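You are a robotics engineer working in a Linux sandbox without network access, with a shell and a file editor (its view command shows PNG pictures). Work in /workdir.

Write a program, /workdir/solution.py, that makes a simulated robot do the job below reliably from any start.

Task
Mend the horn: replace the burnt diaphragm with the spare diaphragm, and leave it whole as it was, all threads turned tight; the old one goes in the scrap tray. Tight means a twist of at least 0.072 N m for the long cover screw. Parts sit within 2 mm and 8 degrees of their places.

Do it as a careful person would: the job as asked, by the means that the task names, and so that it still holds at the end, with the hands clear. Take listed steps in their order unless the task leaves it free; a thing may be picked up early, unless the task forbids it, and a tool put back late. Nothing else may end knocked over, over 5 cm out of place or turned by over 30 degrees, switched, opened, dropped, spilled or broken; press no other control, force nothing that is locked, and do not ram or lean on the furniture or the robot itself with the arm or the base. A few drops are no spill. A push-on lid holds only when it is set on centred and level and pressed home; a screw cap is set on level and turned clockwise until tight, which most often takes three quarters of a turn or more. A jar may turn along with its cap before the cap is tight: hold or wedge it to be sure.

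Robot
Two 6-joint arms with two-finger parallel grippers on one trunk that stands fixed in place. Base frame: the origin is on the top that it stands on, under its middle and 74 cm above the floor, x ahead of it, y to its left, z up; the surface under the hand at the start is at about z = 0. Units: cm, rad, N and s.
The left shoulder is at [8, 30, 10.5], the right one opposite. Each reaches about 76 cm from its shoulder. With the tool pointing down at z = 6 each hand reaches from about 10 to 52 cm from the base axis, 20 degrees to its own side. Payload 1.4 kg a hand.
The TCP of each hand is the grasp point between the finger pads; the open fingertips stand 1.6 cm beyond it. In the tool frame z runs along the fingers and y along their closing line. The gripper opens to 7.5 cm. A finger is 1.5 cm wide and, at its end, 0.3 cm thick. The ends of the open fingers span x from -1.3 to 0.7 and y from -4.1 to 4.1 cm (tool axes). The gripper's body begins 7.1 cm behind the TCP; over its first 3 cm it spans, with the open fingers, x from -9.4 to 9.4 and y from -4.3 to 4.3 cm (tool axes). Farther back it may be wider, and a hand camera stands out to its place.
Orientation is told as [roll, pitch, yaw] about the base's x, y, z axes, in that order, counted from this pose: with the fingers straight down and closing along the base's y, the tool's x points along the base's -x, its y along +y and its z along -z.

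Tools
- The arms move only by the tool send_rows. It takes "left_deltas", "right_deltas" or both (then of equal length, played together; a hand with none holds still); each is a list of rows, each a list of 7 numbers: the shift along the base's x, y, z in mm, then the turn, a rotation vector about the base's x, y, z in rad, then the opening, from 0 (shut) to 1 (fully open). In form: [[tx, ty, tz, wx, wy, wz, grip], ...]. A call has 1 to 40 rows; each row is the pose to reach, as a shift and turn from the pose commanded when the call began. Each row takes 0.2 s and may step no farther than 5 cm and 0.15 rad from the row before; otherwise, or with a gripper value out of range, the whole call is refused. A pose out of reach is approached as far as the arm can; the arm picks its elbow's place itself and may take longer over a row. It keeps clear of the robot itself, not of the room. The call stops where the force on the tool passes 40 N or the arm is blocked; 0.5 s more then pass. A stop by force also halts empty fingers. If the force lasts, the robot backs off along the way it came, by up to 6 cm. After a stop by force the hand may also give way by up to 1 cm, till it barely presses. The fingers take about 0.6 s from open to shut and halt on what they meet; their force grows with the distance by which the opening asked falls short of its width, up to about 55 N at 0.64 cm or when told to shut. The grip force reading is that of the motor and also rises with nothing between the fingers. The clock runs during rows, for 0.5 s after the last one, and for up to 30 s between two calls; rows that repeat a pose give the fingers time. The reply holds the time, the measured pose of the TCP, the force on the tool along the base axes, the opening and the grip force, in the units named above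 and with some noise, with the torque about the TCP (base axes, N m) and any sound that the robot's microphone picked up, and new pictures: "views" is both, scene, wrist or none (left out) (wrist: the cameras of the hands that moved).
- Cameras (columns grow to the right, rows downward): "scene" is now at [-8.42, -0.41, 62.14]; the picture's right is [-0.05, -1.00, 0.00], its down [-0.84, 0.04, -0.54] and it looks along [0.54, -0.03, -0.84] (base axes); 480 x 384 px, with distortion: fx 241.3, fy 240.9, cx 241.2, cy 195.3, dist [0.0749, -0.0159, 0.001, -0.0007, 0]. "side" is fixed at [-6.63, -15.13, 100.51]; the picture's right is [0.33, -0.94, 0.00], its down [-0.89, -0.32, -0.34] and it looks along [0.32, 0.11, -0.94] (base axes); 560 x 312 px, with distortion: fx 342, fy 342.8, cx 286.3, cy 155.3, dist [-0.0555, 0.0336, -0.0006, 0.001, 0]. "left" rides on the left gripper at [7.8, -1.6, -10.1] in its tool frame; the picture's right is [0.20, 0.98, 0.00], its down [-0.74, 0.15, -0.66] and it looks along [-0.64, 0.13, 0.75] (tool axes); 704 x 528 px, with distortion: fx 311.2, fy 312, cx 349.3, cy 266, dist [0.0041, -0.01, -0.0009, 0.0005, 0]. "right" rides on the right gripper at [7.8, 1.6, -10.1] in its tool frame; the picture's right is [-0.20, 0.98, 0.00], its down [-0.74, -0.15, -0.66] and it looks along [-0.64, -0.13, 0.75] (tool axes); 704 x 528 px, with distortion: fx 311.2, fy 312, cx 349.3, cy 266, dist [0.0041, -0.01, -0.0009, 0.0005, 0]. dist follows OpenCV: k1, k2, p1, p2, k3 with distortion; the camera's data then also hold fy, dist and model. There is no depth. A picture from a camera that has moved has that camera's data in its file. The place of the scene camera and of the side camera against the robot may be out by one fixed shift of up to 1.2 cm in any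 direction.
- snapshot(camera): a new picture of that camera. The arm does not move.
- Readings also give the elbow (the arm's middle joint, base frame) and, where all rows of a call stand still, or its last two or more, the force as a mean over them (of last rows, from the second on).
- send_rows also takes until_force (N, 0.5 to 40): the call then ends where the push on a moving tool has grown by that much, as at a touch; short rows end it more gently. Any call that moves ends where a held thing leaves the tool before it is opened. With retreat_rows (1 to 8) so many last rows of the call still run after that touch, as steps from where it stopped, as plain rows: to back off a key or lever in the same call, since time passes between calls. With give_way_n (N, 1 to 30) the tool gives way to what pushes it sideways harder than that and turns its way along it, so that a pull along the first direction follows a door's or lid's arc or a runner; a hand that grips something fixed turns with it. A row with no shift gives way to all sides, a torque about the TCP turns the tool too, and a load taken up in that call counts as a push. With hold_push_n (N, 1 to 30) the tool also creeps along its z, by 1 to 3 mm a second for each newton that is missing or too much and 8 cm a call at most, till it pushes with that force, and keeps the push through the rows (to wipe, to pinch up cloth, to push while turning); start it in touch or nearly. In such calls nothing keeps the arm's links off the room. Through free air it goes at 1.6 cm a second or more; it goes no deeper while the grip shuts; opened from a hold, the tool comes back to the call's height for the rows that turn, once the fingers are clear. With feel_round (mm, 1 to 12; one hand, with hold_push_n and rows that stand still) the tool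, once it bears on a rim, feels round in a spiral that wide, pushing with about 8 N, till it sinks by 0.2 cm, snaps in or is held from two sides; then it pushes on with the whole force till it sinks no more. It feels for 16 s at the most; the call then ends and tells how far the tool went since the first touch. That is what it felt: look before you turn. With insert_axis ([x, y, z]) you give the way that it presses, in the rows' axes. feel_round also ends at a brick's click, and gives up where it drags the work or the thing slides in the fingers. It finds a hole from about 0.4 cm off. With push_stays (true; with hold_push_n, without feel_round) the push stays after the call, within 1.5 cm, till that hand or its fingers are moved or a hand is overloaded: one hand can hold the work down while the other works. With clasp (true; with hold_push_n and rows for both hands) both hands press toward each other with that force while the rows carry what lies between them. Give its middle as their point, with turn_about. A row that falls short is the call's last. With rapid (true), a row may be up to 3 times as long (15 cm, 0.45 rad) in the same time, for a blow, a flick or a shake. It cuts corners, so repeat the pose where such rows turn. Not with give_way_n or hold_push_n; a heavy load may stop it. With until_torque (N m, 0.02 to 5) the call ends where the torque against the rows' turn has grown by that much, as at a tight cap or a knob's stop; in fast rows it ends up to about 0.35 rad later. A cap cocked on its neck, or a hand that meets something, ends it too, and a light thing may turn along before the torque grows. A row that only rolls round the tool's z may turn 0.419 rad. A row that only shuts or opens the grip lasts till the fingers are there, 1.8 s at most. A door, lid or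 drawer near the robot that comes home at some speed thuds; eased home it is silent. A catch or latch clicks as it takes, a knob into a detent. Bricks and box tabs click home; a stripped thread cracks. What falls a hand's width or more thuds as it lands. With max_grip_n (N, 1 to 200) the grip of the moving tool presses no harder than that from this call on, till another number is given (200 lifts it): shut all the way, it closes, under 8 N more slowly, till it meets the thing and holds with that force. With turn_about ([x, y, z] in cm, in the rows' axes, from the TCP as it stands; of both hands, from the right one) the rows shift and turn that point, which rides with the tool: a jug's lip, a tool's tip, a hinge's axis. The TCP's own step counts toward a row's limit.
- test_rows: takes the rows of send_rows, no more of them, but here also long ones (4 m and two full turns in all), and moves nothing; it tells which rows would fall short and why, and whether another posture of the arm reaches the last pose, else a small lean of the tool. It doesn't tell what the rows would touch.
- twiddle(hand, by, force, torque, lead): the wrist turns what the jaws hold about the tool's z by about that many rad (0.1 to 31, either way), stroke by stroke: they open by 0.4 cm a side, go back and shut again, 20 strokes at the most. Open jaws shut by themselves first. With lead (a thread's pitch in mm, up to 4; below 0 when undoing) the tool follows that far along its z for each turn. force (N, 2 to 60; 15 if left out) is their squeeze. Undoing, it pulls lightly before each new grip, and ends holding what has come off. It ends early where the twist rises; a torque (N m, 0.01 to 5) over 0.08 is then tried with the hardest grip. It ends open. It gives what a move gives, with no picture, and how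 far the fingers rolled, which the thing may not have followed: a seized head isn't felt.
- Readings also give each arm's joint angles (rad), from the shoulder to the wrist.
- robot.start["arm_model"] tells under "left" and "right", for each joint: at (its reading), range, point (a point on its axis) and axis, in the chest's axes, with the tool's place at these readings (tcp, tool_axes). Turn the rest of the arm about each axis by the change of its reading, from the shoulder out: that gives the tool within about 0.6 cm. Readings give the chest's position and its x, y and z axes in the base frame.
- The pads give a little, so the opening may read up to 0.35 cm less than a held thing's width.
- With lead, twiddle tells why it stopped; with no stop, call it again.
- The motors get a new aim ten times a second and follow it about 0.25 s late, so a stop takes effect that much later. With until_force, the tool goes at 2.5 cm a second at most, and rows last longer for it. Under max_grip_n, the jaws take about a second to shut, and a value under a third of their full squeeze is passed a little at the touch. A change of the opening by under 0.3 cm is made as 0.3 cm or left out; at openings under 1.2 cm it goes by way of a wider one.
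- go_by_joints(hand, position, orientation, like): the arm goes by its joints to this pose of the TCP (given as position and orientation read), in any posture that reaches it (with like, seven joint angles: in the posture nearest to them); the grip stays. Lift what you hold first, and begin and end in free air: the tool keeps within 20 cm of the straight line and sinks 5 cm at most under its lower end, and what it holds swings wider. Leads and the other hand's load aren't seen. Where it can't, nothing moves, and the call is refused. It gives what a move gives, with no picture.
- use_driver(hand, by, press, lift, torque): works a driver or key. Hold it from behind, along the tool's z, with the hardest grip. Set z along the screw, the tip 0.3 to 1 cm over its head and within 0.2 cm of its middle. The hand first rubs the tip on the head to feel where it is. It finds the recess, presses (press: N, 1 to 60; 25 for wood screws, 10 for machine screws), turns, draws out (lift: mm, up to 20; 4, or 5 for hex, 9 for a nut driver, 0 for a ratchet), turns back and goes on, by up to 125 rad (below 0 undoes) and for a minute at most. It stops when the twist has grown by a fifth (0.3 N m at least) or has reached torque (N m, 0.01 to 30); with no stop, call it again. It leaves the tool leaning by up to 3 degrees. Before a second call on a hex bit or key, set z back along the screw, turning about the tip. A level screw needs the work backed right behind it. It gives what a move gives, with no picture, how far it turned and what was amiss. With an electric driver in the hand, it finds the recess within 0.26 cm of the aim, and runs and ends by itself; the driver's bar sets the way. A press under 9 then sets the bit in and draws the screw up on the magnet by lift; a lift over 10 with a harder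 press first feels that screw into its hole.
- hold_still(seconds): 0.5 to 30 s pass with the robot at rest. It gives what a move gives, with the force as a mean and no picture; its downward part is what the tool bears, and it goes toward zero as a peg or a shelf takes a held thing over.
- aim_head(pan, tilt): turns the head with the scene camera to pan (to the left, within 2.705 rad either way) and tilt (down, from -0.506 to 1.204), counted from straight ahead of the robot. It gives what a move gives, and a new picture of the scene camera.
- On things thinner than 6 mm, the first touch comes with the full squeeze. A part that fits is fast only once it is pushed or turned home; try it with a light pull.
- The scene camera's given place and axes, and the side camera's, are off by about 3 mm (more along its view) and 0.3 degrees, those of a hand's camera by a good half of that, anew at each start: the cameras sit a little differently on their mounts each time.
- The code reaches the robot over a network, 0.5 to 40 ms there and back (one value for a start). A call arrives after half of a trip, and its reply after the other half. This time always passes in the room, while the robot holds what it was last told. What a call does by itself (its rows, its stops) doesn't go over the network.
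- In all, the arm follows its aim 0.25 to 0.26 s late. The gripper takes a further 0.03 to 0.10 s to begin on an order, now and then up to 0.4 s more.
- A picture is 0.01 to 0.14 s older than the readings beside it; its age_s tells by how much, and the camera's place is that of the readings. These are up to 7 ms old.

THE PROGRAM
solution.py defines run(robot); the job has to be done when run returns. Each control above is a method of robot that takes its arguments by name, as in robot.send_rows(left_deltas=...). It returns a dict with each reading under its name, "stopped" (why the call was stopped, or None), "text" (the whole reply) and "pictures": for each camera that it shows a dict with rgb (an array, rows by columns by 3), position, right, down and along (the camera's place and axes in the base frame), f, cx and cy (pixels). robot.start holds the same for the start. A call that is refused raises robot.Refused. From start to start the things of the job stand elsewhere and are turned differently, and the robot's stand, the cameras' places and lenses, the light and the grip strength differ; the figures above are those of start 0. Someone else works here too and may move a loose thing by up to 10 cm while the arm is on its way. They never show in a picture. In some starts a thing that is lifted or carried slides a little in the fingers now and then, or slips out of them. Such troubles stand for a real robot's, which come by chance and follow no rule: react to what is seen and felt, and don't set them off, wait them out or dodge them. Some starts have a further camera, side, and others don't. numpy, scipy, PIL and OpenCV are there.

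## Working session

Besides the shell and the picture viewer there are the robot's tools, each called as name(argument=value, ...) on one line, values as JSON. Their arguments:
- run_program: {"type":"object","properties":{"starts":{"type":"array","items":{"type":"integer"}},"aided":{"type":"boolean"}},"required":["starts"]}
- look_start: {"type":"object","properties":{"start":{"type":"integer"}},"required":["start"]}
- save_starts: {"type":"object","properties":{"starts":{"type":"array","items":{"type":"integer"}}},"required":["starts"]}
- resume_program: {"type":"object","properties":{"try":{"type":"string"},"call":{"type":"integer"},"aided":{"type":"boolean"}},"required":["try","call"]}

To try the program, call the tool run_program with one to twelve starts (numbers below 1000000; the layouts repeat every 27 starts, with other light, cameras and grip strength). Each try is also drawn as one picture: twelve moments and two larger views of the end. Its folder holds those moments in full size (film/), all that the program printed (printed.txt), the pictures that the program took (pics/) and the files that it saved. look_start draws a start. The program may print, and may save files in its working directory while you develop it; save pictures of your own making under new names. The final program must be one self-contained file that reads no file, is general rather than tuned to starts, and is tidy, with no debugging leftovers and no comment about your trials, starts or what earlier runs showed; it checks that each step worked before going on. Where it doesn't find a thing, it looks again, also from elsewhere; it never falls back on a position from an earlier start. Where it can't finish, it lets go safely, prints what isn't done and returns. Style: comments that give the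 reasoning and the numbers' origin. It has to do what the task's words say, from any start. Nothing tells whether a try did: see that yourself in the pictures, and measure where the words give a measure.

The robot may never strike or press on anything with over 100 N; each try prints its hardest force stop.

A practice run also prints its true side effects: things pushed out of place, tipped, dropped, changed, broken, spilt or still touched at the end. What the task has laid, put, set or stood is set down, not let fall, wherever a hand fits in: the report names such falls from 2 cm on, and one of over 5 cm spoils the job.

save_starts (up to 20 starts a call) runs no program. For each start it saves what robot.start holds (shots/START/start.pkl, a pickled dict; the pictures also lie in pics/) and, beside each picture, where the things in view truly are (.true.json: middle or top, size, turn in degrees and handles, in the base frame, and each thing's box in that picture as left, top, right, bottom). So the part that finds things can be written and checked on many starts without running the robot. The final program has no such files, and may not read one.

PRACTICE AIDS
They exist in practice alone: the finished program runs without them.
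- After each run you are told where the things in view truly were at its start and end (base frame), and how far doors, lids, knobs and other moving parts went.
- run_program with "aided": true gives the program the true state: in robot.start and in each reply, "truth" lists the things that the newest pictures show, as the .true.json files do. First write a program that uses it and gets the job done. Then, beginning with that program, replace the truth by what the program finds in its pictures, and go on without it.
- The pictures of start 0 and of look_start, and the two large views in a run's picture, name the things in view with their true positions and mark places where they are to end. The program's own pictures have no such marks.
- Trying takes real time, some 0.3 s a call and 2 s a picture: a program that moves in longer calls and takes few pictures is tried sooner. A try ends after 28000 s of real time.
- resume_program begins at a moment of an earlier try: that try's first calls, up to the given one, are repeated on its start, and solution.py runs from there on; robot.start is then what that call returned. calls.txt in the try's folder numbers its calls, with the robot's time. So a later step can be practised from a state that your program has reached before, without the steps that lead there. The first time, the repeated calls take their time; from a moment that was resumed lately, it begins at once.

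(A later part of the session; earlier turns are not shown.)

```bash
cd /workdir; ls runs; sed -n '/=== STEP 4/,$p' runs/027_start0/printed.txt | cut -c1-210 | head -230
```

```text
003_start0
004_start0
005_start0
006_start0
007_start0
008_start0
009_start0
010_start0
011_start0
012_start0
013_start0
014_start0
015_start0
016_start0
017_start0
018_start0
019_start0
020_start0
021_start0
022_start0
023_start0
024_start0
025_start0
026_start0
027_start0
=== STEP 4 take off the cover call 154 t 230.4 real 0
> park_part(cover) #154 t230
 = waiting_place(cover, (left)) (left,[-0.42  0.53  4.44],[31.48 35.18  0.  ]) 
 > pick(left, cover, [-0.42  0.53  4.44]) #154 t230
  = left.grip(5.40) None at [36.34 -9.27 17.2 ] w 5.40 F [-1.9, 2.4, -1.3] calls 1
  . 157 l horn 1.00/33 step [ 0.5 -0.5  1.7 -0.2 -0.2 -0. ] sd [1.7 1.7 2.4 0.3 0.3 0.2] ERR [-8.5 -0.3 -0.6] mm yaw -1 tilt 0
  . 157 l cover 0.84/46 step [ 0.1  0.1  0.5 -0.1 -0.   0.1] sd [0.5 0.5 0.7 0.2 0.2 0.6] ERR [-7.8 -0.4 -0. ] mm yaw -1 tilt 0
  . 159 l horn 0.98/86 step [-1.  -0.9 -0.3  0.1  0.  -0.1] sd [0.5 0.4 0.6 0.2 0.2 0.2] ERR [-8.7 -0.7 -0.6] mm yaw -1 tilt 0
  . 159 l cover 0.42/25 step [-0.5 -0.2 -0.1  0.  -0.  -0.2] sd [0.4 0.4 0.4 0.2 0.2 0.4] ERR [-8.1 -0.7 -0.1] mm yaw -1 tilt 0
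  . 161 l horn 0.98/125 step [-1.2 -0.9  0.1  0.   0.  -0.1] sd [0.6 0.5 0.5 0.2 0.2 0.2] ERR [-8.8 -1.  -0.6] mm yaw -1 tilt 0
  X 161 l cover 0.27/13 step [-0.3 -0.1 -0.1  0.  -0.  -0. ] sd [0.4 0.4 0.3 0.2 0.2 0.4] ERR [-8.  -0.9 -0.1] mm yaw -1 tilt 0
  = left.settle([36.56 -9.55 12.24], (0.15,0.15,0.10), 0.03) True at [36.54 -9.54 12.27] w 5.40 F [-1.6, 2.7, -0.3] calls 0
  = left.grip(0) None at [36.65 -9.72 12.2 ] w 3.92 F [-1.0, 1.3, 0.4] calls 1
  = left.dip(4.50) 0.04 at [36.15 -9.22 16.5 ] w 3.92 F [0.9, -0.7, -1.6] calls 3
  . 166 l cover 0.71/62 step [-0.1 -0.2  0.2  0.1  0.   0.2] sd [1.5 1.7 1.4 1.8 1.6 1.8] ERR [-8.  -0.6  0.8] mm yaw -0 tilt 4
  . 166 l horn 0.98/79 step [ 0.4 -0.3  1.1 -0.2 -0.1  0. ] sd [0.4 0.4 0.7 0.2 0.1 0.2] ERR [-9.  -0.8 -0.6] mm yaw -1 tilt 0
 < pick True
 > set_down(left, [31.48 35.18  0.  ]) #166 t249
  . 168 l cover 1.00/93 step [0.  0.1 0.  0.2 0.1 0.1] sd [1.1 1.3 1.2 1.5 1.2 0.6] ERR [-6.8  6.4 -3.2] mm yaw 1 tilt 10
  = left.dip(-0.76) 0.03 at [30.61 35.11  4.18] w 3.92 F [-0.4, 0.4, -0.1] calls 3
  = left.grip(5.40) None at [30.61 35.12  4.17] w 5.43 F [-1.3, 0.0, -0.8] calls 1
  = left.dip(3.50) 0.02 at [31.56 35.31  7.87] w 5.43 F [0.9, -0.9, -1.0] calls 3
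  . 177 l cover 0.76/63 step [ 0.5 -0.9 -3.3  0.6  0.2 -0.7] sd [4.5 4.6 2.7 0.4 0.4 1.8] ERR [-5.9  6.6 -0. ] mm yaw -0 tilt 0
  = left.grip(7.50) None at [31.75 35.38  8.23] w 7.51 F [0.6, -0.3, 0.2] calls 1
< park_part True
=== STEP 5 take out the ring call 178 t 268.7 real 59
> park_part(ring) #178 t269
 = waiting_place(ring, (left)) (left,[-0.42  0.53  2.24],[25.05 -7.42  0.  ]) 
 > pick(left, ring, [-0.42  0.53  2.24]) #178 t269
  = left.grip(7.50) None at [36.47 -9.57 16.6 ] w 7.51 F [-1.6, 2.4, -1.7] calls 1
  . 181 l horn 0.92/49 step [ 0.4 -1.4  1.9 -0.2 -0.2 -0.1] sd [2.9 2.7 3.2 0.4 0.3 0.4] ERR [-9.3 -0.7 -0.6] mm yaw -1 tilt 0
  . 181 l ring 0.76/152 step [ 0.3 -0.3  0.1  0.  -0.  -0. ] sd [1.1 1.1 0.4 0.2 0.2 1.7] ERR [-8.6 -1.  -0.5] mm yaw -1 tilt 0
  . 183 l horn 0.97/103 step [ 0.5  0.3 -0.2  0.   0.1 -0. ] sd [0.4 0.4 0.7 0.2 0.1 0.2] ERR [-9.2 -0.7 -0.6] mm yaw -1 tilt 0
  . 183 l ring 0.77/150 step [ 0.2  0.3  0.2  0.1 -0.   0. ] sd [0.4 0.4 0.3 0.2 0.2 1.7] ERR [-8.6 -1.  -0.5] mm yaw -1 tilt 0
  . 185 l horn 0.98/174 step [ 0.3  0.3 -0.2  0.1  0.1  0.1] sd [0.5 0.5 0.5 0.1 0.1 0.2] ERR [-9.1 -0.8 -0.6] mm yaw -1 tilt 0
  . 185 l ring 0.85/168 step [-0.   0.1  0.2 -0.  -0.   0. ] sd [0.3 0.3 0.3 0.2 0.2 1.7] ERR [-8.6 -1.  -0.4] mm yaw -1 tilt 0
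  = left.settle([36.54 -9.57 11.25], (0.15,0.15,0.10), 0.03) True at [36.6  -9.61 11.24] w 7.51 F [-3.0, 2.3, -0.8] calls 4
  = left.grip(0) None at [36.54 -9.6  11.18] w 5.45 F [-0.7, 1.9, -0.3] calls 1
  = left.dip(3) 0.26 at [36.46 -9.49 14.07] w 5.45 F [0.7, -0.4, -1.1] calls 3
  . 194 l ring 0.85/158 step [-0.4  0.4  0.7  0.  -0.1 -0. ] sd [1.3 1.5 1.4 1.8 1.6 2.5] ERR [-9.3 -1.3  1.4] mm yaw -1 tilt 3
  . 194 l horn 0.98/126 step [-0.  -0.4  0.8 -0.1  0.  -0.1] sd [0.4 0.4 0.6 0.1 0.1 0.1] ERR [-9.1 -0.8 -0.6] mm yaw -1 tilt 0
 < pick True
 > set_down(left, [25.05 -7.42  0.  ]) #194 t294
  . 196 l ring 0.79/151 step [ 0.4 -0.5 -0.4 -0.   0.1 -0. ] sd [0.9 1.1 1.2 1.4 1.2 2.6] ERR [-9.4 -0.7  0.3] mm yaw -0 tilt 6
  = left.dip(-1.59) -0.05 at [25.12 -7.08  2.16] w 5.45 F [-1.8, 3.3, -0.5] calls 3
  = left.grip(7.50) None at [25.15 -7.08  2.17] w 7.45 F [-1.3, 1.3, -0.1] calls 1
  = left.dip(3.50) 0.08 at [25.51 -7.62  5.67] w 7.45 F [-0.3, -1.8, -1.3] calls 3
  . 205 l ring 0.73/166 step [ 0.1 -0.   1.2  0.1  0.  -0. ] sd [4.4 4.5 1.8 0.4 0.3 1.7] ERR [-10.7  -0.4  -0.5] mm yaw -1 tilt 0
  = left.grip(7.50) None at [25.5  -7.59  5.54] w 7.45 F [0.7, -0.6, -1.4] calls 1
< park_part True
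=== STEP 6 lay the burnt diaphragm in the scrap tray call 206 t 311.7 real 106
> scrap(burnt diaphragm) #206 t312
 > inspect(scrap tray, left) #206 t312
  .w 208 l scrap tray 1.00/71 step [-20.7  -1.7  -4.6   0.4   1.   -0.7] sd [12.2 12.2  0.9  0.3  0.3  5.7] ERR [-2.4  3.4 -0. ] mm yaw -0 tilt 0
 > pick(left, burnt diaphragm, [-0.42  0.53  2.49]) #208 t318
  = left.grip(7.50) None at [36.38 -9.6  15.57] w 7.45 F [-0.8, 0.7, 0.7] calls 1
  . 211 l horn 0.90/111 step [ 2.6 -3.5  4.7 -0.7 -0.5 -0.1] sd [3.5 3.1 1.6 0.3 0.3 0.5] ERR [-9.  -0.9 -0.5] mm yaw -1 tilt 0
  . 211 l burnt diaphragm 0.61/84 step [ 0.7 -0.3  0.   0.1  0.1  0.4] sd [1.1 1.1 0.4 0.2 0.2 1.7] ERR [-8.  -1.3 -0. ] mm yaw -0 tilt 0
  . 213 l horn 0.98/130 step [ 0.4  0.4 -0.1  0.1  0.  -0. ] sd [0.4 0.4 0.6 0.2 0.2 0.2] ERR [-8.9 -0.8 -0.5] mm yaw -1 tilt 0
  . 213 l burnt diaphragm 0.57/80 step [ 0.2  0.3 -0.1 -0.  -0.   0. ] sd [0.3 0.3 0.3 0.2 0.2 0.3] ERR [-8.1 -1.2 -0. ] mm yaw -0 tilt 0
  . 215 l horn 0.98/172 step [ 0.2  0.3 -0.2  0.1  0.   0.2] sd [0.6 0.5 0.5 0.1 0.1 0.2] ERR [-8.9 -0.8 -0.5] mm yaw -1 tilt 0
  . 215 l burnt diaphragm 0.49/68 step [ 0.  -0.1 -0.1  0.   0.  -0.1] sd [0.3 0.3 0.3 0.2 0.2 0.3] ERR [-8.  -1.2 -0. ] mm yaw -0 tilt 0
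  = left.settle([36.59 -9.59 10.29], (0.15,0.15,0.10), 0.03) True at [36.54 -9.53 10.26] w 7.45 F [-0.4, -1.4, 1.4] calls 0
  = left.grip(0) None at [36.48 -9.46 10.06] w 5.48 F [-1.7, 1.0, -0.1] calls 1
  = left.dip(3) 0.22 at [36.5  -9.23 12.83] w 5.48 F [0.2, -0.8, -1.7] calls 3
  . 220 l burnt diaphragm 0.66/73 step [0.  0.3 0.3 0.4 0.5 0. ] sd [1.3 1.4 1.3 1.8 1.6 1.8] ERR [-8.3 -1.1  1.4] mm yaw -0 tilt 3
  . 220 l horn 0.98/188 step [ 0.3  0.   1.  -0.  -0.  -0. ] sd [0.3 0.3 0.6 0.1 0.1 0.1] ERR [-8.9 -0.8 -0.5] mm yaw -1 tilt 0
 < pick True
 > inspect(scrap tray, left) #220 t338
  .w 222 l scrap tray 0.91/59 step [-1.5  0.2 -5.1  0.3  0.7  0.2] sd [1.7 1.8 1.2 0.2 0.3 0.4] ERR [-3.7  3.4 -0.1] mm yaw -0 tilt 0
 > set_down(left, [38.43 18.34  0.39]) #222 t344
  . 224 l burnt diaphragm 0.85/94 step [ 0.2 -0.1 -0.  -0.3  0.1 -0.1] sd [0.9 1.1 1.3 1.4 1.2 0.9] ERR [-3.4  1.   3.5] mm yaw 0 tilt 9
  = left.dip(-0.94) 0.23 at [37.67 18.46  2.76] w 5.48 F [-1.3, 0.1, 2.9] calls 3
  = left.grip(7.50) None at [37.6  18.48  2.47] w 7.45 F [-1.6, 1.4, 3.5] calls 1
  = left.dip(3.50) -0.08 at [38.22 18.24  6.03] w 7.48 F [1.2, -0.2, -1.1] calls 3
  . 233 l burnt diaphragm 0.88/126 step [ 0.2 -0.4  2.6  0.  -0.  -0.3] sd [4.4 4.5 1.8 0.4 0.4 1.8] ERR [-3.8  2.5 -0.1] mm yaw -1 tilt 0
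  = left.grip(7.50) None at [38.09 18.31  5.79] w 7.48 F [1.8, -0.8, -0.7] calls 1
< scrap True
=== STEP 7 put in the spare diaphragm call 234 t 359.7 real 162
> inspect(spare diaphragm, left) #234 t360
 = search(view, spare diaphragm) True [ 16.79 -11.69   0.  ] yaw -104 ERR [-14.1  -0.9  -0. ] mm yaw -7 tilt 0
 . 236 l spare diaphragm 0.89/146 step [ 0.1  0.1  4.4 -0.6 -0.9  5.1] sd [12.3 12.3  5.4  6.8  6.9  5.7] ERR [-14.2  -0.7   3.8] mm yaw -2 tilt 0
> install(spare diaphragm) #236 t366
 > pick(left, spare diaphragm, [-0.42  0.53  2.49]) #236 t366
  = left.grip(7.50) None at [ 17.81 -11.98   7.83] w 7.48 F [0.1, 0.1, 0.6] calls 1
  . 239 l spare diaphragm 0.83/140 step [ 1.1 -0.4  1.   0.2 -0.   0. ] sd [1.  1.2 0.8 0.6 0.5 0.5] ERR [-14.5  -1.6   4.3] mm yaw -1 tilt 0
  . 241 l spare diaphragm 0.84/132 step [ 0.2 -1.   0.4  0.   0.2 -0.2] sd [0.4 0.5 0.6 0.3 0.3 0.3] ERR [-14.5  -1.4   4.5] mm yaw -1 tilt 0
  . 243 l spare diaphragm 0.90/140 step [-0.1 -0.5  0.   0.1  0.  -0. ] sd [0.4 0.4 0.5 0.2 0.2 0.2] ERR [-14.7  -0.9   4.4] mm yaw -1 tilt 0
  = left.settle([ 17.33 -11.34   2.92], (0.15,0.15,0.10), 0.03) True at [ 17.35 -11.45   2.85] w 7.48 F [-0.9, 2.7, -0.8] calls 2
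  = left.grip(0) None at [ 17.41 -11.57   3.11] w 5.35 F [-0.3, 1.2, 0.6] calls 1
  = left.dip(3) -0.13 at [ 17.57 -11.91   6.24] w 5.35 F [2.2, -3.4, -0.3] calls 3
  X 250 l spare diaphragm 0.41/54 step [ 0.1 -1.4  0.4  0.2  0.5  1.7] sd [1.4 1.5 1.4 1.8 1.6 1.8] ERR [-11.6   3.6   4.5] mm yaw -10 tilt 4
  . 250 l spare diaphragm 0.74/97 step [ 4.9 -1.7 -0.  -0.1  0.2  8.7] sd [5.2 5.2 5.2 8.7 8.7 8.7] ERR [-14.   -1.    4.8] mm yaw -2 tilt 4
 < pick True
 > seat(spare diaphragm) #250 t389
  . 252 l spare diaphragm 0.70/92 step [ 0.   0.   0.1 -0.3 -0.1  0. ] sd [0.8 1.2 1.3 1.5 1.  0.7] ERR [-7.  -0.9  2.5] mm yaw -0 tilt 6
  . 252 l horn 0.99/153 step [ 1.1  0.4  2.5 -0.4 -0.   0.3] sd [3.1 2.8 2.6 0.4 0.4 0.5] ERR [-9.  -1.  -0.5] mm yaw -1 tilt 0
  . 254 l horn 0.98/196 step [-0.5 -0.  -0.8  0.1  0.1 -0.1] sd [0.4 0.4 0.6 0.2 0.2 0.2] ERR [-9.  -1.  -0.5] mm yaw -1 tilt 0
  . 254 l spare diaphragm 0.66/77 step [-0.   0.1  0.   0.1  0.   0. ] sd [0.4 0.5 0.4 0.3 0.3 0.4] ERR [-8.5 -1.7  0.3] mm yaw -1 tilt 3
  . 256 l horn 0.98/176 step [-0.1 -0.1 -0.1  0.   0.1 -0.1] sd [0.3 0.4 0.6 0.2 0.2 0.2] ERR [-9.  -1.  -0.5] mm yaw -1 tilt 0
  . 256 l spare diaphragm 0.48/64 step [-0.   0.  -0.   0.1 -0.   0. ] sd [0.3 0.3 0.3 0.2 0.3 0.3] ERR [-8.2 -1.8  0.2] mm yaw -1 tilt 1
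  = left.settle([36.4  -9.21 11.16], (0.06,0.06,0.15), 0.01, [0.64 0.04 2.8 ]) True at [36.37 -9.17 11.07] w 5.35 F [-2.4, 2.0, -1.1] calls 3
  . 260 l horn 0.99/174 step [-0.4 -0.4  0.4  0.   0.1 -0.1] sd [0.3 0.3 0.4 0.1 0.1 0.1] ERR [-9.  -1.  -0.5] mm yaw -1 tilt 0
  . 260 l spare diaphragm 0.49/64 step [-0.1  0.1 -0.   0.1 -0.   0.1] sd [0.3 0.3 0.3 0.2 0.2 0.3] ERR [-8.8 -2.5 -0.2] mm yaw -1 tilt 1
  = left.dip(-0.68, [0.64 0.04 2.79]) 0.02 at [36.46 -9.24 10.62] w 5.35 F [-2.8, 2.7, -1.8] calls 2
  . 263 l horn 0.99/174 step [-0.2 -0.2  0.1  0.   0.  -0.1] sd [0.3 0.3 0.4 0.1 0.1 0.1] ERR [-9.  -1.  -0.5] mm yaw -1 tilt 0
  . 263 l spare diaphragm 0.45/60 step [ 0.  -0.   0.   0.1 -0.  -0. ] sd [0.3 0.3 0.2 0.2 0.2 0.2] ERR [-8.1 -2.2  0.4] mm yaw -1 tilt 0
  = left.grip(7.50) None at [36.57 -9.36 10.52] w 7.51 F [-2.6, 3.5, -1.3] calls 1
  = left.dip(3) 0.14 at [36.52 -9.3  13.45] w 7.51 F [1.2, -2.6, 0.6] calls 3
  . 268 l horn 0.99/136 step [ 0.4  0.1  0.7 -0.1 -0.1 -0.1] sd [0.3 0.3 0.6 0.1 0.1 0.1] ERR [-9.1 -1.  -0.5] mm yaw -1 tilt 0
  . 268 l spare diaphragm 0.57/85 step [-0.2  0.3 -1.2  0.3  0.   0.4] sd [0.9 0.9 1.1 1.2 1.2 1.2] ERR [-8.4 -1.   0.3] mm yaw -0 tilt 0
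  = left.grip(7.50) None at [36.51 -9.31 13.39] w 7.51 F [1.4, -2.2, 0.1] calls 1
 < seat True
< install True
=== STEP 8 put in the ring call 269 t 415.9 real 226
> inspect(ring, left) #269 t416
 . 271 l ring 0.69/153 step [-0.   0.5  0.5 -0.1 -0.1  0. ] sd [1.5 1.5 0.7 0.3 0.2 1.7] ERR [-11.1  -0.   -0.4] mm yaw -1 tilt 0
> install(ring) #271 t421
 > pick(left, ring, [-0.47  0.49  2.24]) #271 t421
  = left.grip(7.50) None at [25.31 -7.7   7.22] w 7.51 F [0.5, -2.1, 0.0] calls 1
  . 274 l ring 0.71/161 step [ 0.6 -0.5  0.8 -0.2 -0.1  0. ] sd [1.1 1.4 1.6 0.3 0.3 1.7] ERR [-11.1  -0.   -0.4] mm yaw -1 tilt 0
  . 276 l ring 0.74/166 step [-0.4  0.2 -0.7  0.1  0.2 -0. ] sd [0.5 0.5 0.6 0.2 0.2 1.7] ERR [-11.1   0.   -0.4] mm yaw -1 tilt 0
  . 278 l ring 0.78/174 step [-0.1 -0.2  0.1  0.1  0.1 -0. ] sd [0.5 0.4 0.5 0.2 0.2 1.7] ERR [-11.   -0.1  -0.4] mm yaw -1 tilt 0
  = left.settle([25.04 -7.04  2.25], (0.15,0.15,0.10), 0.03) True at [25.09 -7.15  2.26] w 7.51 F [-1.5, 2.4, 0.0] calls 1
  = left.grip(0) None at [25.04 -7.23  2.19] w 5.51 F [-1.1, 2.8, 0.7] calls 1
  = left.dip(3) -0.21 at [25.24 -7.68  5.53] w 5.51 F [1.2, -2.5, -0.9] calls 3
  . 284 l ring 0.72/135 step [-0.9 -0.5 -0.  -0.1  0.9  0. ] sd [1.4 1.4 1.3 1.7 1.7 2.5] ERR [-10.3   0.1   0.4] mm yaw -1 tilt 4
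 < pick True
 > seat(ring) #284 t440
  . 286 l ring 0.77/147 step [-0.5  0.6  0.5  0.1 -0.4 -0. ] sd [1.  1.  1.2 1.3 1.3 2.6] ERR [-7.9  0.8 -0.2] mm yaw -1 tilt 6
  . 286 l horn 1.00/80 step [ 0.5  1.7 -1.1  0.2  0.1  0. ] sd [1.7 1.7 1.8 0.3 0.2 0.2] ERR [-9.  -1.  -0.5] mm yaw -1 tilt 0
  . 288 l horn 1.00/117 step [-0.7 -0.6 -0.2 -0.1  0.  -0.1] sd [0.4 0.4 0.6 0.2 0.1 0.2] ERR [-9.  -1.1 -0.5] mm yaw -1 tilt 0
  . 288 l ring 0.85/161 step [-0.  -0.1 -0.  -0.1  0.   0. ] sd [0.4 0.3 0.3 0.2 0.2 2.6] ERR [-8.9 -1.1  1.2] mm yaw -1 tilt 3
  . 290 l horn 0.99/174 step [-1.1 -1.  -0.2  0.1 -0.  -0.1] sd [0.4 0.4 0.5 0.1 0.1 0.2] ERR [-9.1 -1.1 -0.5] mm yaw -1 tilt 0
  . 290 l ring 0.81/151 step [-0.  -0.  -0.1  0.   0.1  0. ] sd [0.3 0.3 0.3 0.2 0.2 2.6] ERR [-9.5 -1.3  0.4] mm yaw -0 tilt 1
  = left.settle([36.62 -9.8  11.84], (0.06,0.06,0.15), 0.01, [0.86 0.02 2.01]) True at [36.6  -9.75 11.76] w 5.51 F [-0.8, 1.0, 0.1] calls 2
  . 293 l horn 0.99/173 step [ 0.1 -0.   0.1  0.1  0.   0. ] sd [0.4 0.3 0.3 0.1 0.1 0.1] ERR [-9.1 -1.2 -0.5] mm yaw -1 tilt 0
  . 293 l ring 0.83/156 step [ 0.  -0.1 -0.1 -0.   0.   0. ] sd [0.3 0.3 0.2 0.2 0.2 2.6] ERR [-8.8 -0.8  0.6] mm yaw -1 tilt 1
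  = left.dip(-0.71, [0.86 0.01 2.01]) 0.39 at [ 36.81 -10.01  11.29] w 5.51 F [0.4, 0.7, 2.1] calls 3
  . 297 l horn 0.99/168 step [-0.1  0.2 -0.4  0.   0.1  0. ] sd [0.3 0.3 0.4 0.1 0.1 0.1] ERR [-9.1 -1.2 -0.5] mm yaw -1 tilt 0
  X 297 l ring 0.34/59 step [ 0.1 -0.2  0.2 -0.  -0.   0. ] sd [0.3 0.3 0.2 0.2 0.2 2.6] ERR [-8.6 -0.6  0.3] mm yaw -1 tilt 3
  = left.grip(7.50) None at [ 36.78 -10.01  10.51] w 7.51 F [-2.1, 3.5, 0.2] calls 1
  = left.dip(3) -0.21 at [36.67 -9.96 13.81] w 7.51 F [1.9, -3.4, 0.8] calls 3
  . 302 l horn 0.98/109 step [ 1.1  0.3  1.3 -0.2 -0.   0. ] sd [0.4 0.4 0.6 0.1 0.1 0.1] ERR [-9.2 -1.2 -0.5] mm yaw -1 tilt 0
  . 302 l ring 0.69/152 step [ 0.8  0.1  0.1  2.   2.2 -0. ] sd [0.9 0.9 1.1 1.2 1.2 2.8] ERR [-8.  -0.8  0.3] mm yaw -1 tilt 3
  = left.grip(7.50) None at [36.61 -9.99 13.7 ] w 7.51 F [1.8, -2.8, 0.9] calls 1
 < seat False
< install False
> inspect(horn, left) #303 t464
 . 305 l horn 0.98/221 step [-0.1  0.4 -1.2  0.   0.1  0. ] sd [0.9 0.9 1.5 0.2 0.2 0.2] ERR [-9.2 -1.2 -0.5] mm yaw -1 tilt 0
> install(ring) #305 t467
 > pick(left, ring, [-0.42  0.53  2.24]) #305 t467
  = left.grip(7.50) None at [36.77 -9.6  16.64] w 7.51 F [-2.9, 3.8, -2.0] calls 1
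  . 308 l horn 1.00/48 step [ 0.   0.   0.2 -0.  -0.   0. ] sd [0.7 0.8 1.4 0.2 0.2 0.1] ERR [-9.2 -1.3 -0.5] mm yaw -1 tilt 0
  . 308 l ring 0.71/157 step [-0.1 -0.4 -0.3  0.1 -0.1  0. ] sd [0.4 0.4 0.5 0.3 0.2 2.8] ERR [-8.  -1.   0.1] mm yaw -1 tilt 3
  . 310 l horn 0.99/128 step [ 0.  -0.6  0.2 -0.1  0.   0. ] sd [0.5 0.5 0.6 0.1 0.1 0.1] ERR [-9.1 -1.3 -0.5] mm yaw -1 tilt 0
  . 310 l ring 0.68/151 step [-0.1 -0.3 -0.1  0.1  0.  -0. ] sd [0.4 0.3 0.4 0.2 0.2 2.8] ERR [-8.  -1.1  0.1] mm yaw -1 tilt 3
  . 312 l horn 0.99/159 step [ 0.4  0.4 -0.1 -0.   0.   0. ] sd [0.3 0.3 0.5 0.1 0.1 0.1] ERR [-9.1 -1.3 -0.5] mm yaw -1 tilt 0
  . 312 l ring 0.75/167 step [ 0.1  0.1 -0.2  0.2  0.1  0. ] sd [0.3 0.3 0.3 0.2 0.2 2.8] ERR [-8.1 -1.2  0.1] mm yaw -1 tilt 3
  = left.settle([36.84 -9.91 11.42], (0.15,0.15,0.10), 0.03) True at [36.92 -9.95 11.33] w 7.51 F [-1.9, 3.7, -2.0] calls 5
  = left.grip(0) None at [36.92 -9.95 11.35] w 5.45 F [0.2, 1.4, 0.1] calls 1
  = left.dip(3) 0.02 at [36.78 -9.78 14.49] w 5.45 F [2.2, -1.9, -0.7] calls 3
  . 322 l ring 0.82/155 step [0.3 0.9 0.1 1.  0.4 0. ] sd [1.3 1.4 1.4 1.8 1.6 3.3] ERR [-8.5 -0.6  1.8] mm yaw -1 tilt 1
  . 322 l horn 0.98/115 step [ 0.2 -0.2  1.2 -0.2 -0.1 -0. ] sd [0.4 0.4 0.7 0.1 0.1 0.1] ERR [-9.1 -1.3 -0.5] mm yaw -1 tilt 0
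 < pick True
 > seat(ring) #322 t490
  . 324 l ring 0.80/152 step [-0.1 -0.  -0.  -0.1  0.1  0. ] sd [0.9 1.1 1.2 1.4 1.2 3.4] ERR [-9.  -1.8  0.7] mm yaw -1 tilt 5
  . 324 l horn 1.00/99 step [-0.2 -0.3 -0.1 -0.  -0.1 -0. ] sd [0.6 0.7 0.9 0.2 0.2 0.1] ERR [-9.1 -1.3 -0.5] mm yaw -1 tilt 0
  . 326 l horn 0.99/121 step [ 0.   0.4 -0.7  0.   0.1  0. ] sd [0.4 0.4 0.5 0.1 0.1 0.1] ERR [-9.1 -1.3 -0.5] mm yaw -1 tilt 0
  . 326 l ring 0.82/155 step [-0.1  0.1  0.1 -0.  -0.  -0. ] sd [0.4 0.4 0.3 0.2 0.2 3.4] ERR [-8.5 -1.4  0.4] mm yaw -1 tilt 3
  . 328 l horn 0.98/162 step [ 0.3  0.4 -0.  -0.1  0.   0. ] sd [0.3 0.3 0.5 0.1 0.1 0.1] ERR [-9.1 -1.2 -0.5] mm yaw -1 tilt 0
  . 328 l ring 0.85/162 step [-0.   0.1 -0.  -0.  -0.1 -0. ] sd [0.3 0.3 0.3 0.2 0.2 3.4] ERR [-8.7 -0.7  1. ] mm yaw -1 tilt 1
  = left.settle([36.58 -9.66 11.85], (0.06,0.06,0.15), 0.01, [0.76 0.01 2.1 ]) True at [36.55 -9.64 11.82] w 5.45 F [-2.6, 3.0, -1.7] calls 1
  . 330 l horn 0.97/164 step [ 0.4  0.4 -0.2 -0.   0.1 -0. ] sd [0.3 0.3 0.4 0.1 0.1 0.1] ERR [-9.  -1.2 -0.5] mm yaw -1 tilt 0
  . 330 l ring 0.85/161 step [-0.1  0.1  0.1 -0.  -0.   0. ] sd [0.3 0.3 0.2 0.2 0.2 3.4] ERR [-8.9 -1.   0.4] mm yaw -1 tilt 1
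  = left.dip(-0.79, [0.77 0.01 2.09]) 0.07 at [36.57 -9.73 11.15] w 5.45 F [-1.6, 2.7, 0.2] calls 3
  . 334 l horn 0.98/173 step [ 0.2  0.2 -0.2  0.  -0.   0. ] sd [0.3 0.3 0.4 0.1 0.1 0.1] ERR [-9.  -1.2 -0.5] mm yaw -1 tilt 0
  . 334 l ring 0.84/137 step [ 0.1 -0.2  0.2  0.   0.1 -0.2] sd [0.3 0.3 0.2 0.2 0.2 3.4] ERR [-8.7 -0.8 -0.3] mm yaw -1 tilt 0
  = left.grip(7.50) None at [36.66 -9.87 10.86] w 7.45 F [-2.1, 3.0, -1.0] calls 1
  = left.dip(3) -0.06 at [36.51 -9.71 13.71] w 7.45 F [2.2, -3.2, 1.0] calls 3
  . 339 l horn 0.98/113 step [-0.  -0.3  0.8 -0.1 -0.1 -0. ] sd [0.3 0.3 0.6 0.1 0.1 0.1] ERR [-9.  -1.1 -0.5] mm yaw -1 tilt 0
  . 339 l ring 0.75/155 step [ 0.1 -0.7  0.4  0.2  0.4  0. ] sd [0.8 0.8 1.1 1.1 1.1 3.6] ERR [-8.6 -1.3 -0. ] mm yaw -2 tilt 0
  = left.grip(7.50) None at [36.52 -9.7  13.64] w 7.45 F [3.5, -3.2, 2.0] calls 1
 < seat True
< install True
=== STEP 9 put on the cover call 340 t 510.9 real 334
> inspect(cover, left) #340 t511
 . 342 l cover 0.82/86 step [-1.8  2.1 -2.1  0.4  0.3  0.1] sd [1.7 1.7 1.5 0.3 0.3 0.5] ERR [-5.6  6.7 -0. ] mm yaw 0 tilt 0
> install(cover) #342 t519
 > pick(left, cover, [-0.42  0.53  4.44]) #342 t519
  = left.grip(5.40) None at [31.6  35.06  9.55] w 5.40 F [0.7, 0.1, 1.1] calls 1
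  . 345 l cover 0.78/56 step [ 0.5 -1.1  1.  -0.2 -0.2 -0. ] sd [0.9 1.1 1.4 0.3 0.3 0.3] ERR [-5.5  6.6 -0. ] mm yaw 0 tilt 0
  . 347 l cover 0.78/87 step [-0.2  0.2 -0.4  0.2  0.   0. ] sd [0.4 0.4 0.5 0.2 0.2 0.2] ERR [-5.6  6.6 -0. ] mm yaw 0 tilt 0
  . 349 l cover 0.81/82 step [ 0.   0.3 -0.2  0.1 -0.   0.1] sd [0.4 0.4 0.4 0.2 0.2 0.2] ERR [-5.6  6.6 -0. ] mm yaw 0 tilt 0
  = left.settle([30.79 35.12  4.44], (0.15,0.15,0.10), 0.03) True at [30.84 35.1   4.39] w 5.40 F [0.2, 0.1, 2.0] calls 0
  = left.grip(0) None at [30.86 35.06  4.39] w 3.92 F [-0.2, 0.0, 3.0] calls 1
  = left.dip(4.50) -0.03 at [30.99 35.02  8.3 ] w 3.92 F [1.1, 0.8, -2.5] calls 3
  . 354 l cover 1.00/95 step [-0.6  0.2  0.1  0.5  0.2  0.3] sd [1.5 1.6 1.3 1.8 1.6 1.8] ERR [-4.8  6.4  0.8] mm yaw 1 tilt 9
 < pick True
 > seat(cover) #354 t539
  . 356 l cover 0.72/64 step [-0.1 -0.1 -0.   0.1  0.   0.1] sd [1.1 1.3 1.2 1.4 1.2 0.6] ERR [-7.6 -1.1  2.1] mm yaw 0 tilt 4
  . 356 l horn 0.99/82 step [ 0.9 -0.7  2.3 -0.3 -0.2  0. ] sd [2.5 2.4 3.  0.4 0.3 0.3] ERR [-9.1 -1.2 -0.5] mm yaw -1 tilt 0
  . 358 l horn 0.99/88 step [ 0.3  0.  -0.  -0.  -0.   0. ] sd [0.6 0.5 0.5 0.1 0.1 0.1] ERR [-9.  -1.2 -0.5] mm yaw -1 tilt 0
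  . 358 l cover 0.61/51 step [ 0.   0.  -0.  -0.  -0.1 -0.1] sd [0.4 0.4 0.3 0.4 0.4 0.3] ERR [-8.3 -1.4 -0.4] mm yaw -1 tilt 4
  . 360 l horn 0.95/98 step [-0.7 -0.5  0.1 -0.   0.  -0. ] sd [0.3 0.3 0.5 0.1 0.1 0.1] ERR [-9.1 -1.3 -0.5] mm yaw -1 tilt 0
  . 360 l cover 0.52/28 step [ 0.1 -0.   0.  -0.1 -0.   0. ] sd [0.3 0.3 0.3 0.3 0.3 0.2] ERR [-8.9 -1.7  0.4] mm yaw -0 tilt 1
  = left.settle([36.55 -9.61 13.07], (0.06,0.06,0.15), 0.01, [2.   0.04 3.95]) True at [36.57 -9.58 13.  ] w 3.92 F [-1.8, 2.6, -3.1] calls 4
  . 365 l horn 0.99/101 step [-0.3 -0.1  0.1 -0.1  0.  -0. ] sd [0.3 0.3 0.4 0.1 0.1 0.1] ERR [-9.1 -1.3 -0.5] mm yaw -1 tilt 0
  X 365 l cover 0.42/22 step [ 0. -0. -0. -0. -0.  0.] sd [0.3 0.3 0.3 0.3 0.3 0.2] ERR [-9.  -1.1  0.1] mm yaw -1 tilt 1
  = left.dip(-0.91, [2.   0.04 3.95]) 0.13 at [36.52 -9.65 12.62] w 3.89 F [0.7, -0.1, 1.1] calls 3
  . 369 l horn 0.99/99 step [ 0.   1.3 -0.3 -0.1  0.  -0. ] sd [0.3 0.4 0.4 0.1 0.1 0.1] ERR [-9.1 -2.2 -0.5] mm yaw -1 tilt 0
  X 369 l cover 0.02/1 step [ 0. -0.  0.  0. -0.  0.] sd [0.3 0.3 0.3 0.3 0.3 0.2] ERR [-7.1 -3.2  1.5] mm yaw -3 tilt 1
  = left.grip(5.40) None at [36.49 -9.73 12.62] w 5.37 F [-1.9, 0.8, -0.4] calls 1
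  = left.dip(3) 0.03 at [36.73 -9.82 15.93] w 5.37 F [1.0, -2.3, -0.1] calls 2
  . 373 l horn 0.95/35 step [-0.1  0.5 -0.  -0.  -0.   0. ] sd [0.3 0.4 0.6 0.1 0.1 0.1] ERR [-9.1 -2.2 -0.5] mm yaw -1 tilt 0
  X 373 l cover 0.21/12 step [ 0.8  0.9 -0.  -0.3 -0.2  0.6] sd [0.9 0.9 1.1 1.2 1.2 1.2] ERR [-9.1 -3.4  4.5] mm yaw -1 tilt 0
  = left.grip(7.50) None at [36.7  -9.81 15.91] w 7.48 F [0.2, -1.2, -1.9] calls 1
 < seat False
< install False
> inspect(horn, left) #374 t568
 . 376 l horn 0.95/187 step [ 0.3  0.9 -0.1  0.  -0.   0. ] sd [0.8 0.9 1.5 0.2 0.2 0.2] ERR [-9.1 -2.2 -0.5] mm yaw -1 tilt 0
> install(cover) #376 t571
 > pick(left, cover, [-0.42  0.53  4.44]) #376 t571
  = left.grip(5.40) None at [36.45 -9.37 17.97] w 5.37 F [-1.9, 0.9, -0.5] calls 1
  X 379 l horn 1.00/16 step [-0.4 -0.2 -0.3  0.   0.  -0. ] sd [0.8 0.8 1.4 0.2 0.2 0.1] ERR [-9.1 -2.2 -0.5] mm yaw -1 tilt 0
  . 379 l cover 0.92/46 step [-0.1  1.3 -4.5  0.3 -0.2  0.8] sd [1.1 1.1 1.7 1.2 1.2 1.2] ERR [-9. -3.  3.] mm yaw -1 tilt 0
  . 381 l horn 0.99/82 step [ 0.5 -1.5  2.8 -0.3 -0.3 -0.1] sd [0.8 0.8 1.  0.2 0.2 0.2] ERR [-9.1 -2.3 -0.5] mm yaw -1 tilt 0
  X 381 l cover 0.33/20 step [ 0.3  0.3 -0.6  0.1  0.1  0.1] sd [0.5 0.5 0.6 0.5 0.6 0.6] ERR [-9.1 -2.6  1.3] mm yaw -1 tilt 0
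  . 383 l horn 0.97/99 step [-0.2  0.1  0.1 -0.1 -0.  -0. ] sd [0.4 0.4 0.6 0.1 0.1 0.1] ERR [-9.1 -2.2 -0.5] mm yaw -1 tilt 0
  X 383 l cover 0.23/12 step [0.3 0.1 0.  0.  0.  0.1] sd [0.5 0.5 0.6 0.5 0.6 0.6] ERR [-9.  -2.6  1.2] mm yaw -1 tilt 0
```

```bash
cd /workdir; sed -n '/^  X 383/,$p' runs/027_start0/printed.txt | cut -c1-210 | head -80; cat dev/sh.py; cat dev/lib.py | head -60; ls runs/027_start0
```

```text
  X 383 l cover 0.23/12 step [0.3 0.1 0.  0.  0.  0.1] sd [0.5 0.5 0.6 0.5 0.6 0.6] ERR [-9.  -2.6  1.2] mm yaw -1 tilt 0
  = left.settle([36.47 -9.61 12.37], (0.15,0.15,0.10), 0.03) True at [36.53 -9.67 12.37] w 5.37 F [0.6, 0.0, -0.3] calls 3
  = left.grip(0) None at [36.52 -9.68 12.37] w 3.89 F [-0.2, -0.5, -0.1] calls 1
  = left.dip(4.50) -1.63 at [35.73 -8.54 17.36] w 3.89 F [-0.4, 1.2, -3.4] calls 2
  . 390 l cover 0.69/62 step [ 0.1 -0.2 -2.1 -1.  -0.6  1.5] sd [1.5 1.7 1.5 1.9 1.7 1.9] ERR [-8.7 -2.6  1. ] mm yaw 0 tilt 6
  Xw 390 l horn 0.12/10 step [ 6.8  3.   3.8 -0.2 -0.5  0.7] sd [0.4 0.4 0.8 0.2 0.1 0.1] ERR [  3.9 -19.2  -0.5] mm yaw -2 tilt 0
 < pick True
 > seat(cover) #390 t593
  . 392 l cover 0.70/59 step [ 0.1 -0.2 -0.1 -0.1 -0.2  0. ] sd [1.1 1.4 1.3 1.5 1.2 0.6] ERR [-7.6 -2.5  0.2] mm yaw -0 tilt 5
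  X 392 l horn 0.06/5 step [ 0.3 -0.4  0.8 -0.1 -0.1 -0. ] sd [0.6 0.6 1.  0.2 0.2 0.1] ERR [  3.9 -19.2  -0.5] mm yaw -2 tilt 0
  > inspect(horn, left) #392 t596
   X 394 l horn 0.15/22 step [ 0.9 -2.1  4.1 -0.3 -0.4 -0.1] sd [1.3 1.1 1.7 0.2 0.2 0.2] ERR [  3.9 -19.2  -0.5] mm yaw -2 tilt 0
   = search(view, horn) False 
   X 396 l horn 0.27/43 step [-2.1  5.4 -8.   1.1  0.5 -0.1] sd [1.7 1.6 2.  0.3 0.2 0.3] ERR [  3.9 -19.2  -0.5] mm yaw -2 tilt 0
   = search(view, horn) False 
   > hunt(horn) #396 t605
    > overview() #396 t605
    = search(view, horn) False 
FAILED put on the cover GiveUp('the horn is nowhere to be seen')
['main', '<lambda>', 'persist', 'install', 'seat', 'inspect', 'hunt']
from lib import *
# usage: sh.py run pattern... : sheet of fit overlays
run=glob.glob('/workdir/runs/%03d_*'%int(sys.argv[1]))[0]; fs=[f for p in sys.argv[2:] for f in sorted(glob.glob(f'{run}/fits/{p}*.jpg'))]
c=min(len(fs),4 if len(fs)>6 else 3)
sheet([cv2.imread(f) for f in fs],'/workdir/v/a.png',c,1600//max(c,2),[os.path.basename(f) for f in fs])
import sys,glob,pickle,time,os,json
sys.path.insert(0,'/workdir/dev')
for _f in sorted(glob.glob('/workdir/src/[a-h]_*.py')): exec(compile(open(_f).read(),_f,'exec'))
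np.set_printoptions(suppress=True,precision=2,linewidth=190)
def draw(v,Fs,sc=2,pad=25,flip=True):
    im=cv2.resize(np.clip(v.rgb[:,:,::-1]*np.where(v.hidden,.7,1.25)[...,None],0,255).astype(np.uint8),None,fx=sc,fy=sc,interpolation=cv2.INTER_CUBIC)
    al=[]
    for F in (Fs if isinstance(Fs,list) else [Fs]):
        if not hasattr(F,'points'): continue
        uv=v.pixel(apply(F.pose,F.points)); al.append(uv)
        for p,g in zip(uv,F.good): cv2.circle(im,tuple(np.round(((p+.5)*sc-.5)*16).astype(int)),14,(0,255,0) if g else (0,0,255),-1,cv2.LINE_AA,4)
    if al:
        uv=np.vstack(al); lo=np.maximum((uv.min(0)-pad)*sc,0).astype(int); hi=((uv.max(0)+pad)*sc).astype(int)
        if (hi>lo+4).all() and lo[0]<im.shape[1] and lo[1]<im.shape[0]: im=im[lo[1]:hi[1],lo[0]:hi[0]]
    return np.ascontiguousarray(im[::-1,::-1] if flip else im)
def sheet(ims,path,cols=4,size=480,labels=None):
    rows=(len(ims)+cols-1)//cols; M=np.zeros((rows*size,cols*size,3),np.uint8)
    for k,i in enumerate(ims):
        s=size/max(i.shape[:2]); i=cv2.resize(i,None,fx=s,fy=s,interpolation=cv2.INTER_AREA if s<1 else cv2.INTER_CUBIC)[:size,:size].copy()
        if labels: cv2.putText(i,str(labels[k]),(3,14),0,.5,(0,255,255),1)
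        M[k//cols*size:k//cols*size+i.shape[0],k%cols*size:k%cols*size+i.shape[1]]=i
    cv2.imwrite(path,M)
def cov(t,r): return np.diag(np.r_[[t]*3,[r]*3]**2)
def calib(V,Ts,fn,p0,sig,rounds=5,others=None,doubts=None):
    """bundle adjust model parameters; Ts = first guesses of the model in each camera"""
    from scipy.spatial import cKDTree
    names=list(p0); p=dict(p0); G=list(Ts); others=others or [()]*len(V); doubts=doubts or [cov(.5,.05)]*len(V)
    for it in range(rounds):
        F=[Fit(v,fn(p),g,d,o,start=None if it==0 else T) for v,T,g,o,d in zip(V,Ts,G,others,doubts)]; Ts=[f.pose for f in F]
        s=np.array([sig.get(n,sig['*']) for n in names]); H=np.diag(1/s**2); b=np.array([p0[n]-p[n] for n in names])/s**2
        for v,T,g,o,d in zip(V,Ts,G,others,doubts):
            E=Edges(v,fn(p),T,o)
            if len(E.points)<12: continue
            reach=[7,5,4,3,2.5,2.5,2.5,2.5][min(it,7)]
            aims,tr=match(v,E.pixels,E.normals,E.weights,reach,E.shiny); px,J=pixel_slopes(v,T,E.points,E.normals); r=((aims-px)*E.normals).sum(1)
            w=tr/(1+(3*r/reach)**2)**2/.5**2; A=[]
            base=np.vstack([x.outline(inv(T)[:3,3]) for x in fn(p)])
            for n in names:
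                q=dict(p); q[n]+=.01; rows=np.vstack([x.outline(inv(T)[:3,3]) for x in fn(q)])
                if len(rows)!=len(base): q[n]-=.02; rows=np.vstack([x.outline(inv(T)[:3,3]) for x in fn(q)])
                i=cKDTree(base[:,:3]).query(E.points)[1] if len(rows)==len(base) else cKDTree(rows[:,:3]).query(E.points)[1]
                dd=rows[i,:3]-E.points; dd-=rows[i,3:]*(dd*rows[i,3:]).sum(1)[:,None]
                A.append((J[:,:3]*dd).sum(1)/(q[n]-p[n]))
            A=np.array(A).T; K=np.linalg.inv(d); Hp=np.linalg.inv(J.T*w@J+K); B=A.T*w@J
            H+=A.T*w@A-B@Hp@B.T; b+=A.T@(w*r)-B@Hp@(J.T@(w*r)+K@gap(T,g))
        for n,x in zip(names,np.linalg.solve(H,b)): p[n]+=x
        print(it,{n:round(float(p[n]),2) for n in names},[round(float(f.share),2) for f in F])
    print('sd',dict(zip(names,np.sqrt(np.diag(np.linalg.inv(H))).round(3).tolist())))
    return p,[Fit(v,fn(p),g,d,o,start=T) for v,T,g,o,d in zip(V,Ts,G,others,doubts)]
class Fake:
    def __init__(s,start): s.start=start
def truth(L,name): return [t for t in L.get('truth',[]) if t['name'].startswith(name)]
def show_truth(L,*names):
    for t in L.get('truth',[]):
        if any(n in t['name'] for n in names): print('   T',{k:v for k,v in t.items() if k not in('box','moves','shut_open','size')})
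def brief(o,side='right'): print('REPLY',' | '.join(l for l in o['text'].split('\n') if not l.startswith(('left_' if side=='right' else 'right_','chest','head',side+'_elbow',side+' joints'))))
calls.txt
film
film.png
fits
pics
printed.txt
s4.pkl
s5.pkl
s6.pkl
s7.pkl
s8.pkl
s9.pkl
sends.jsonl
solution.py
```

```bash
cd /workdir/dev; python sh.py 027 161_cover 360_cover 365_cover 369_cover 373_cover 379_cover 381_cover 383_cover
```

```text
(no output)
```

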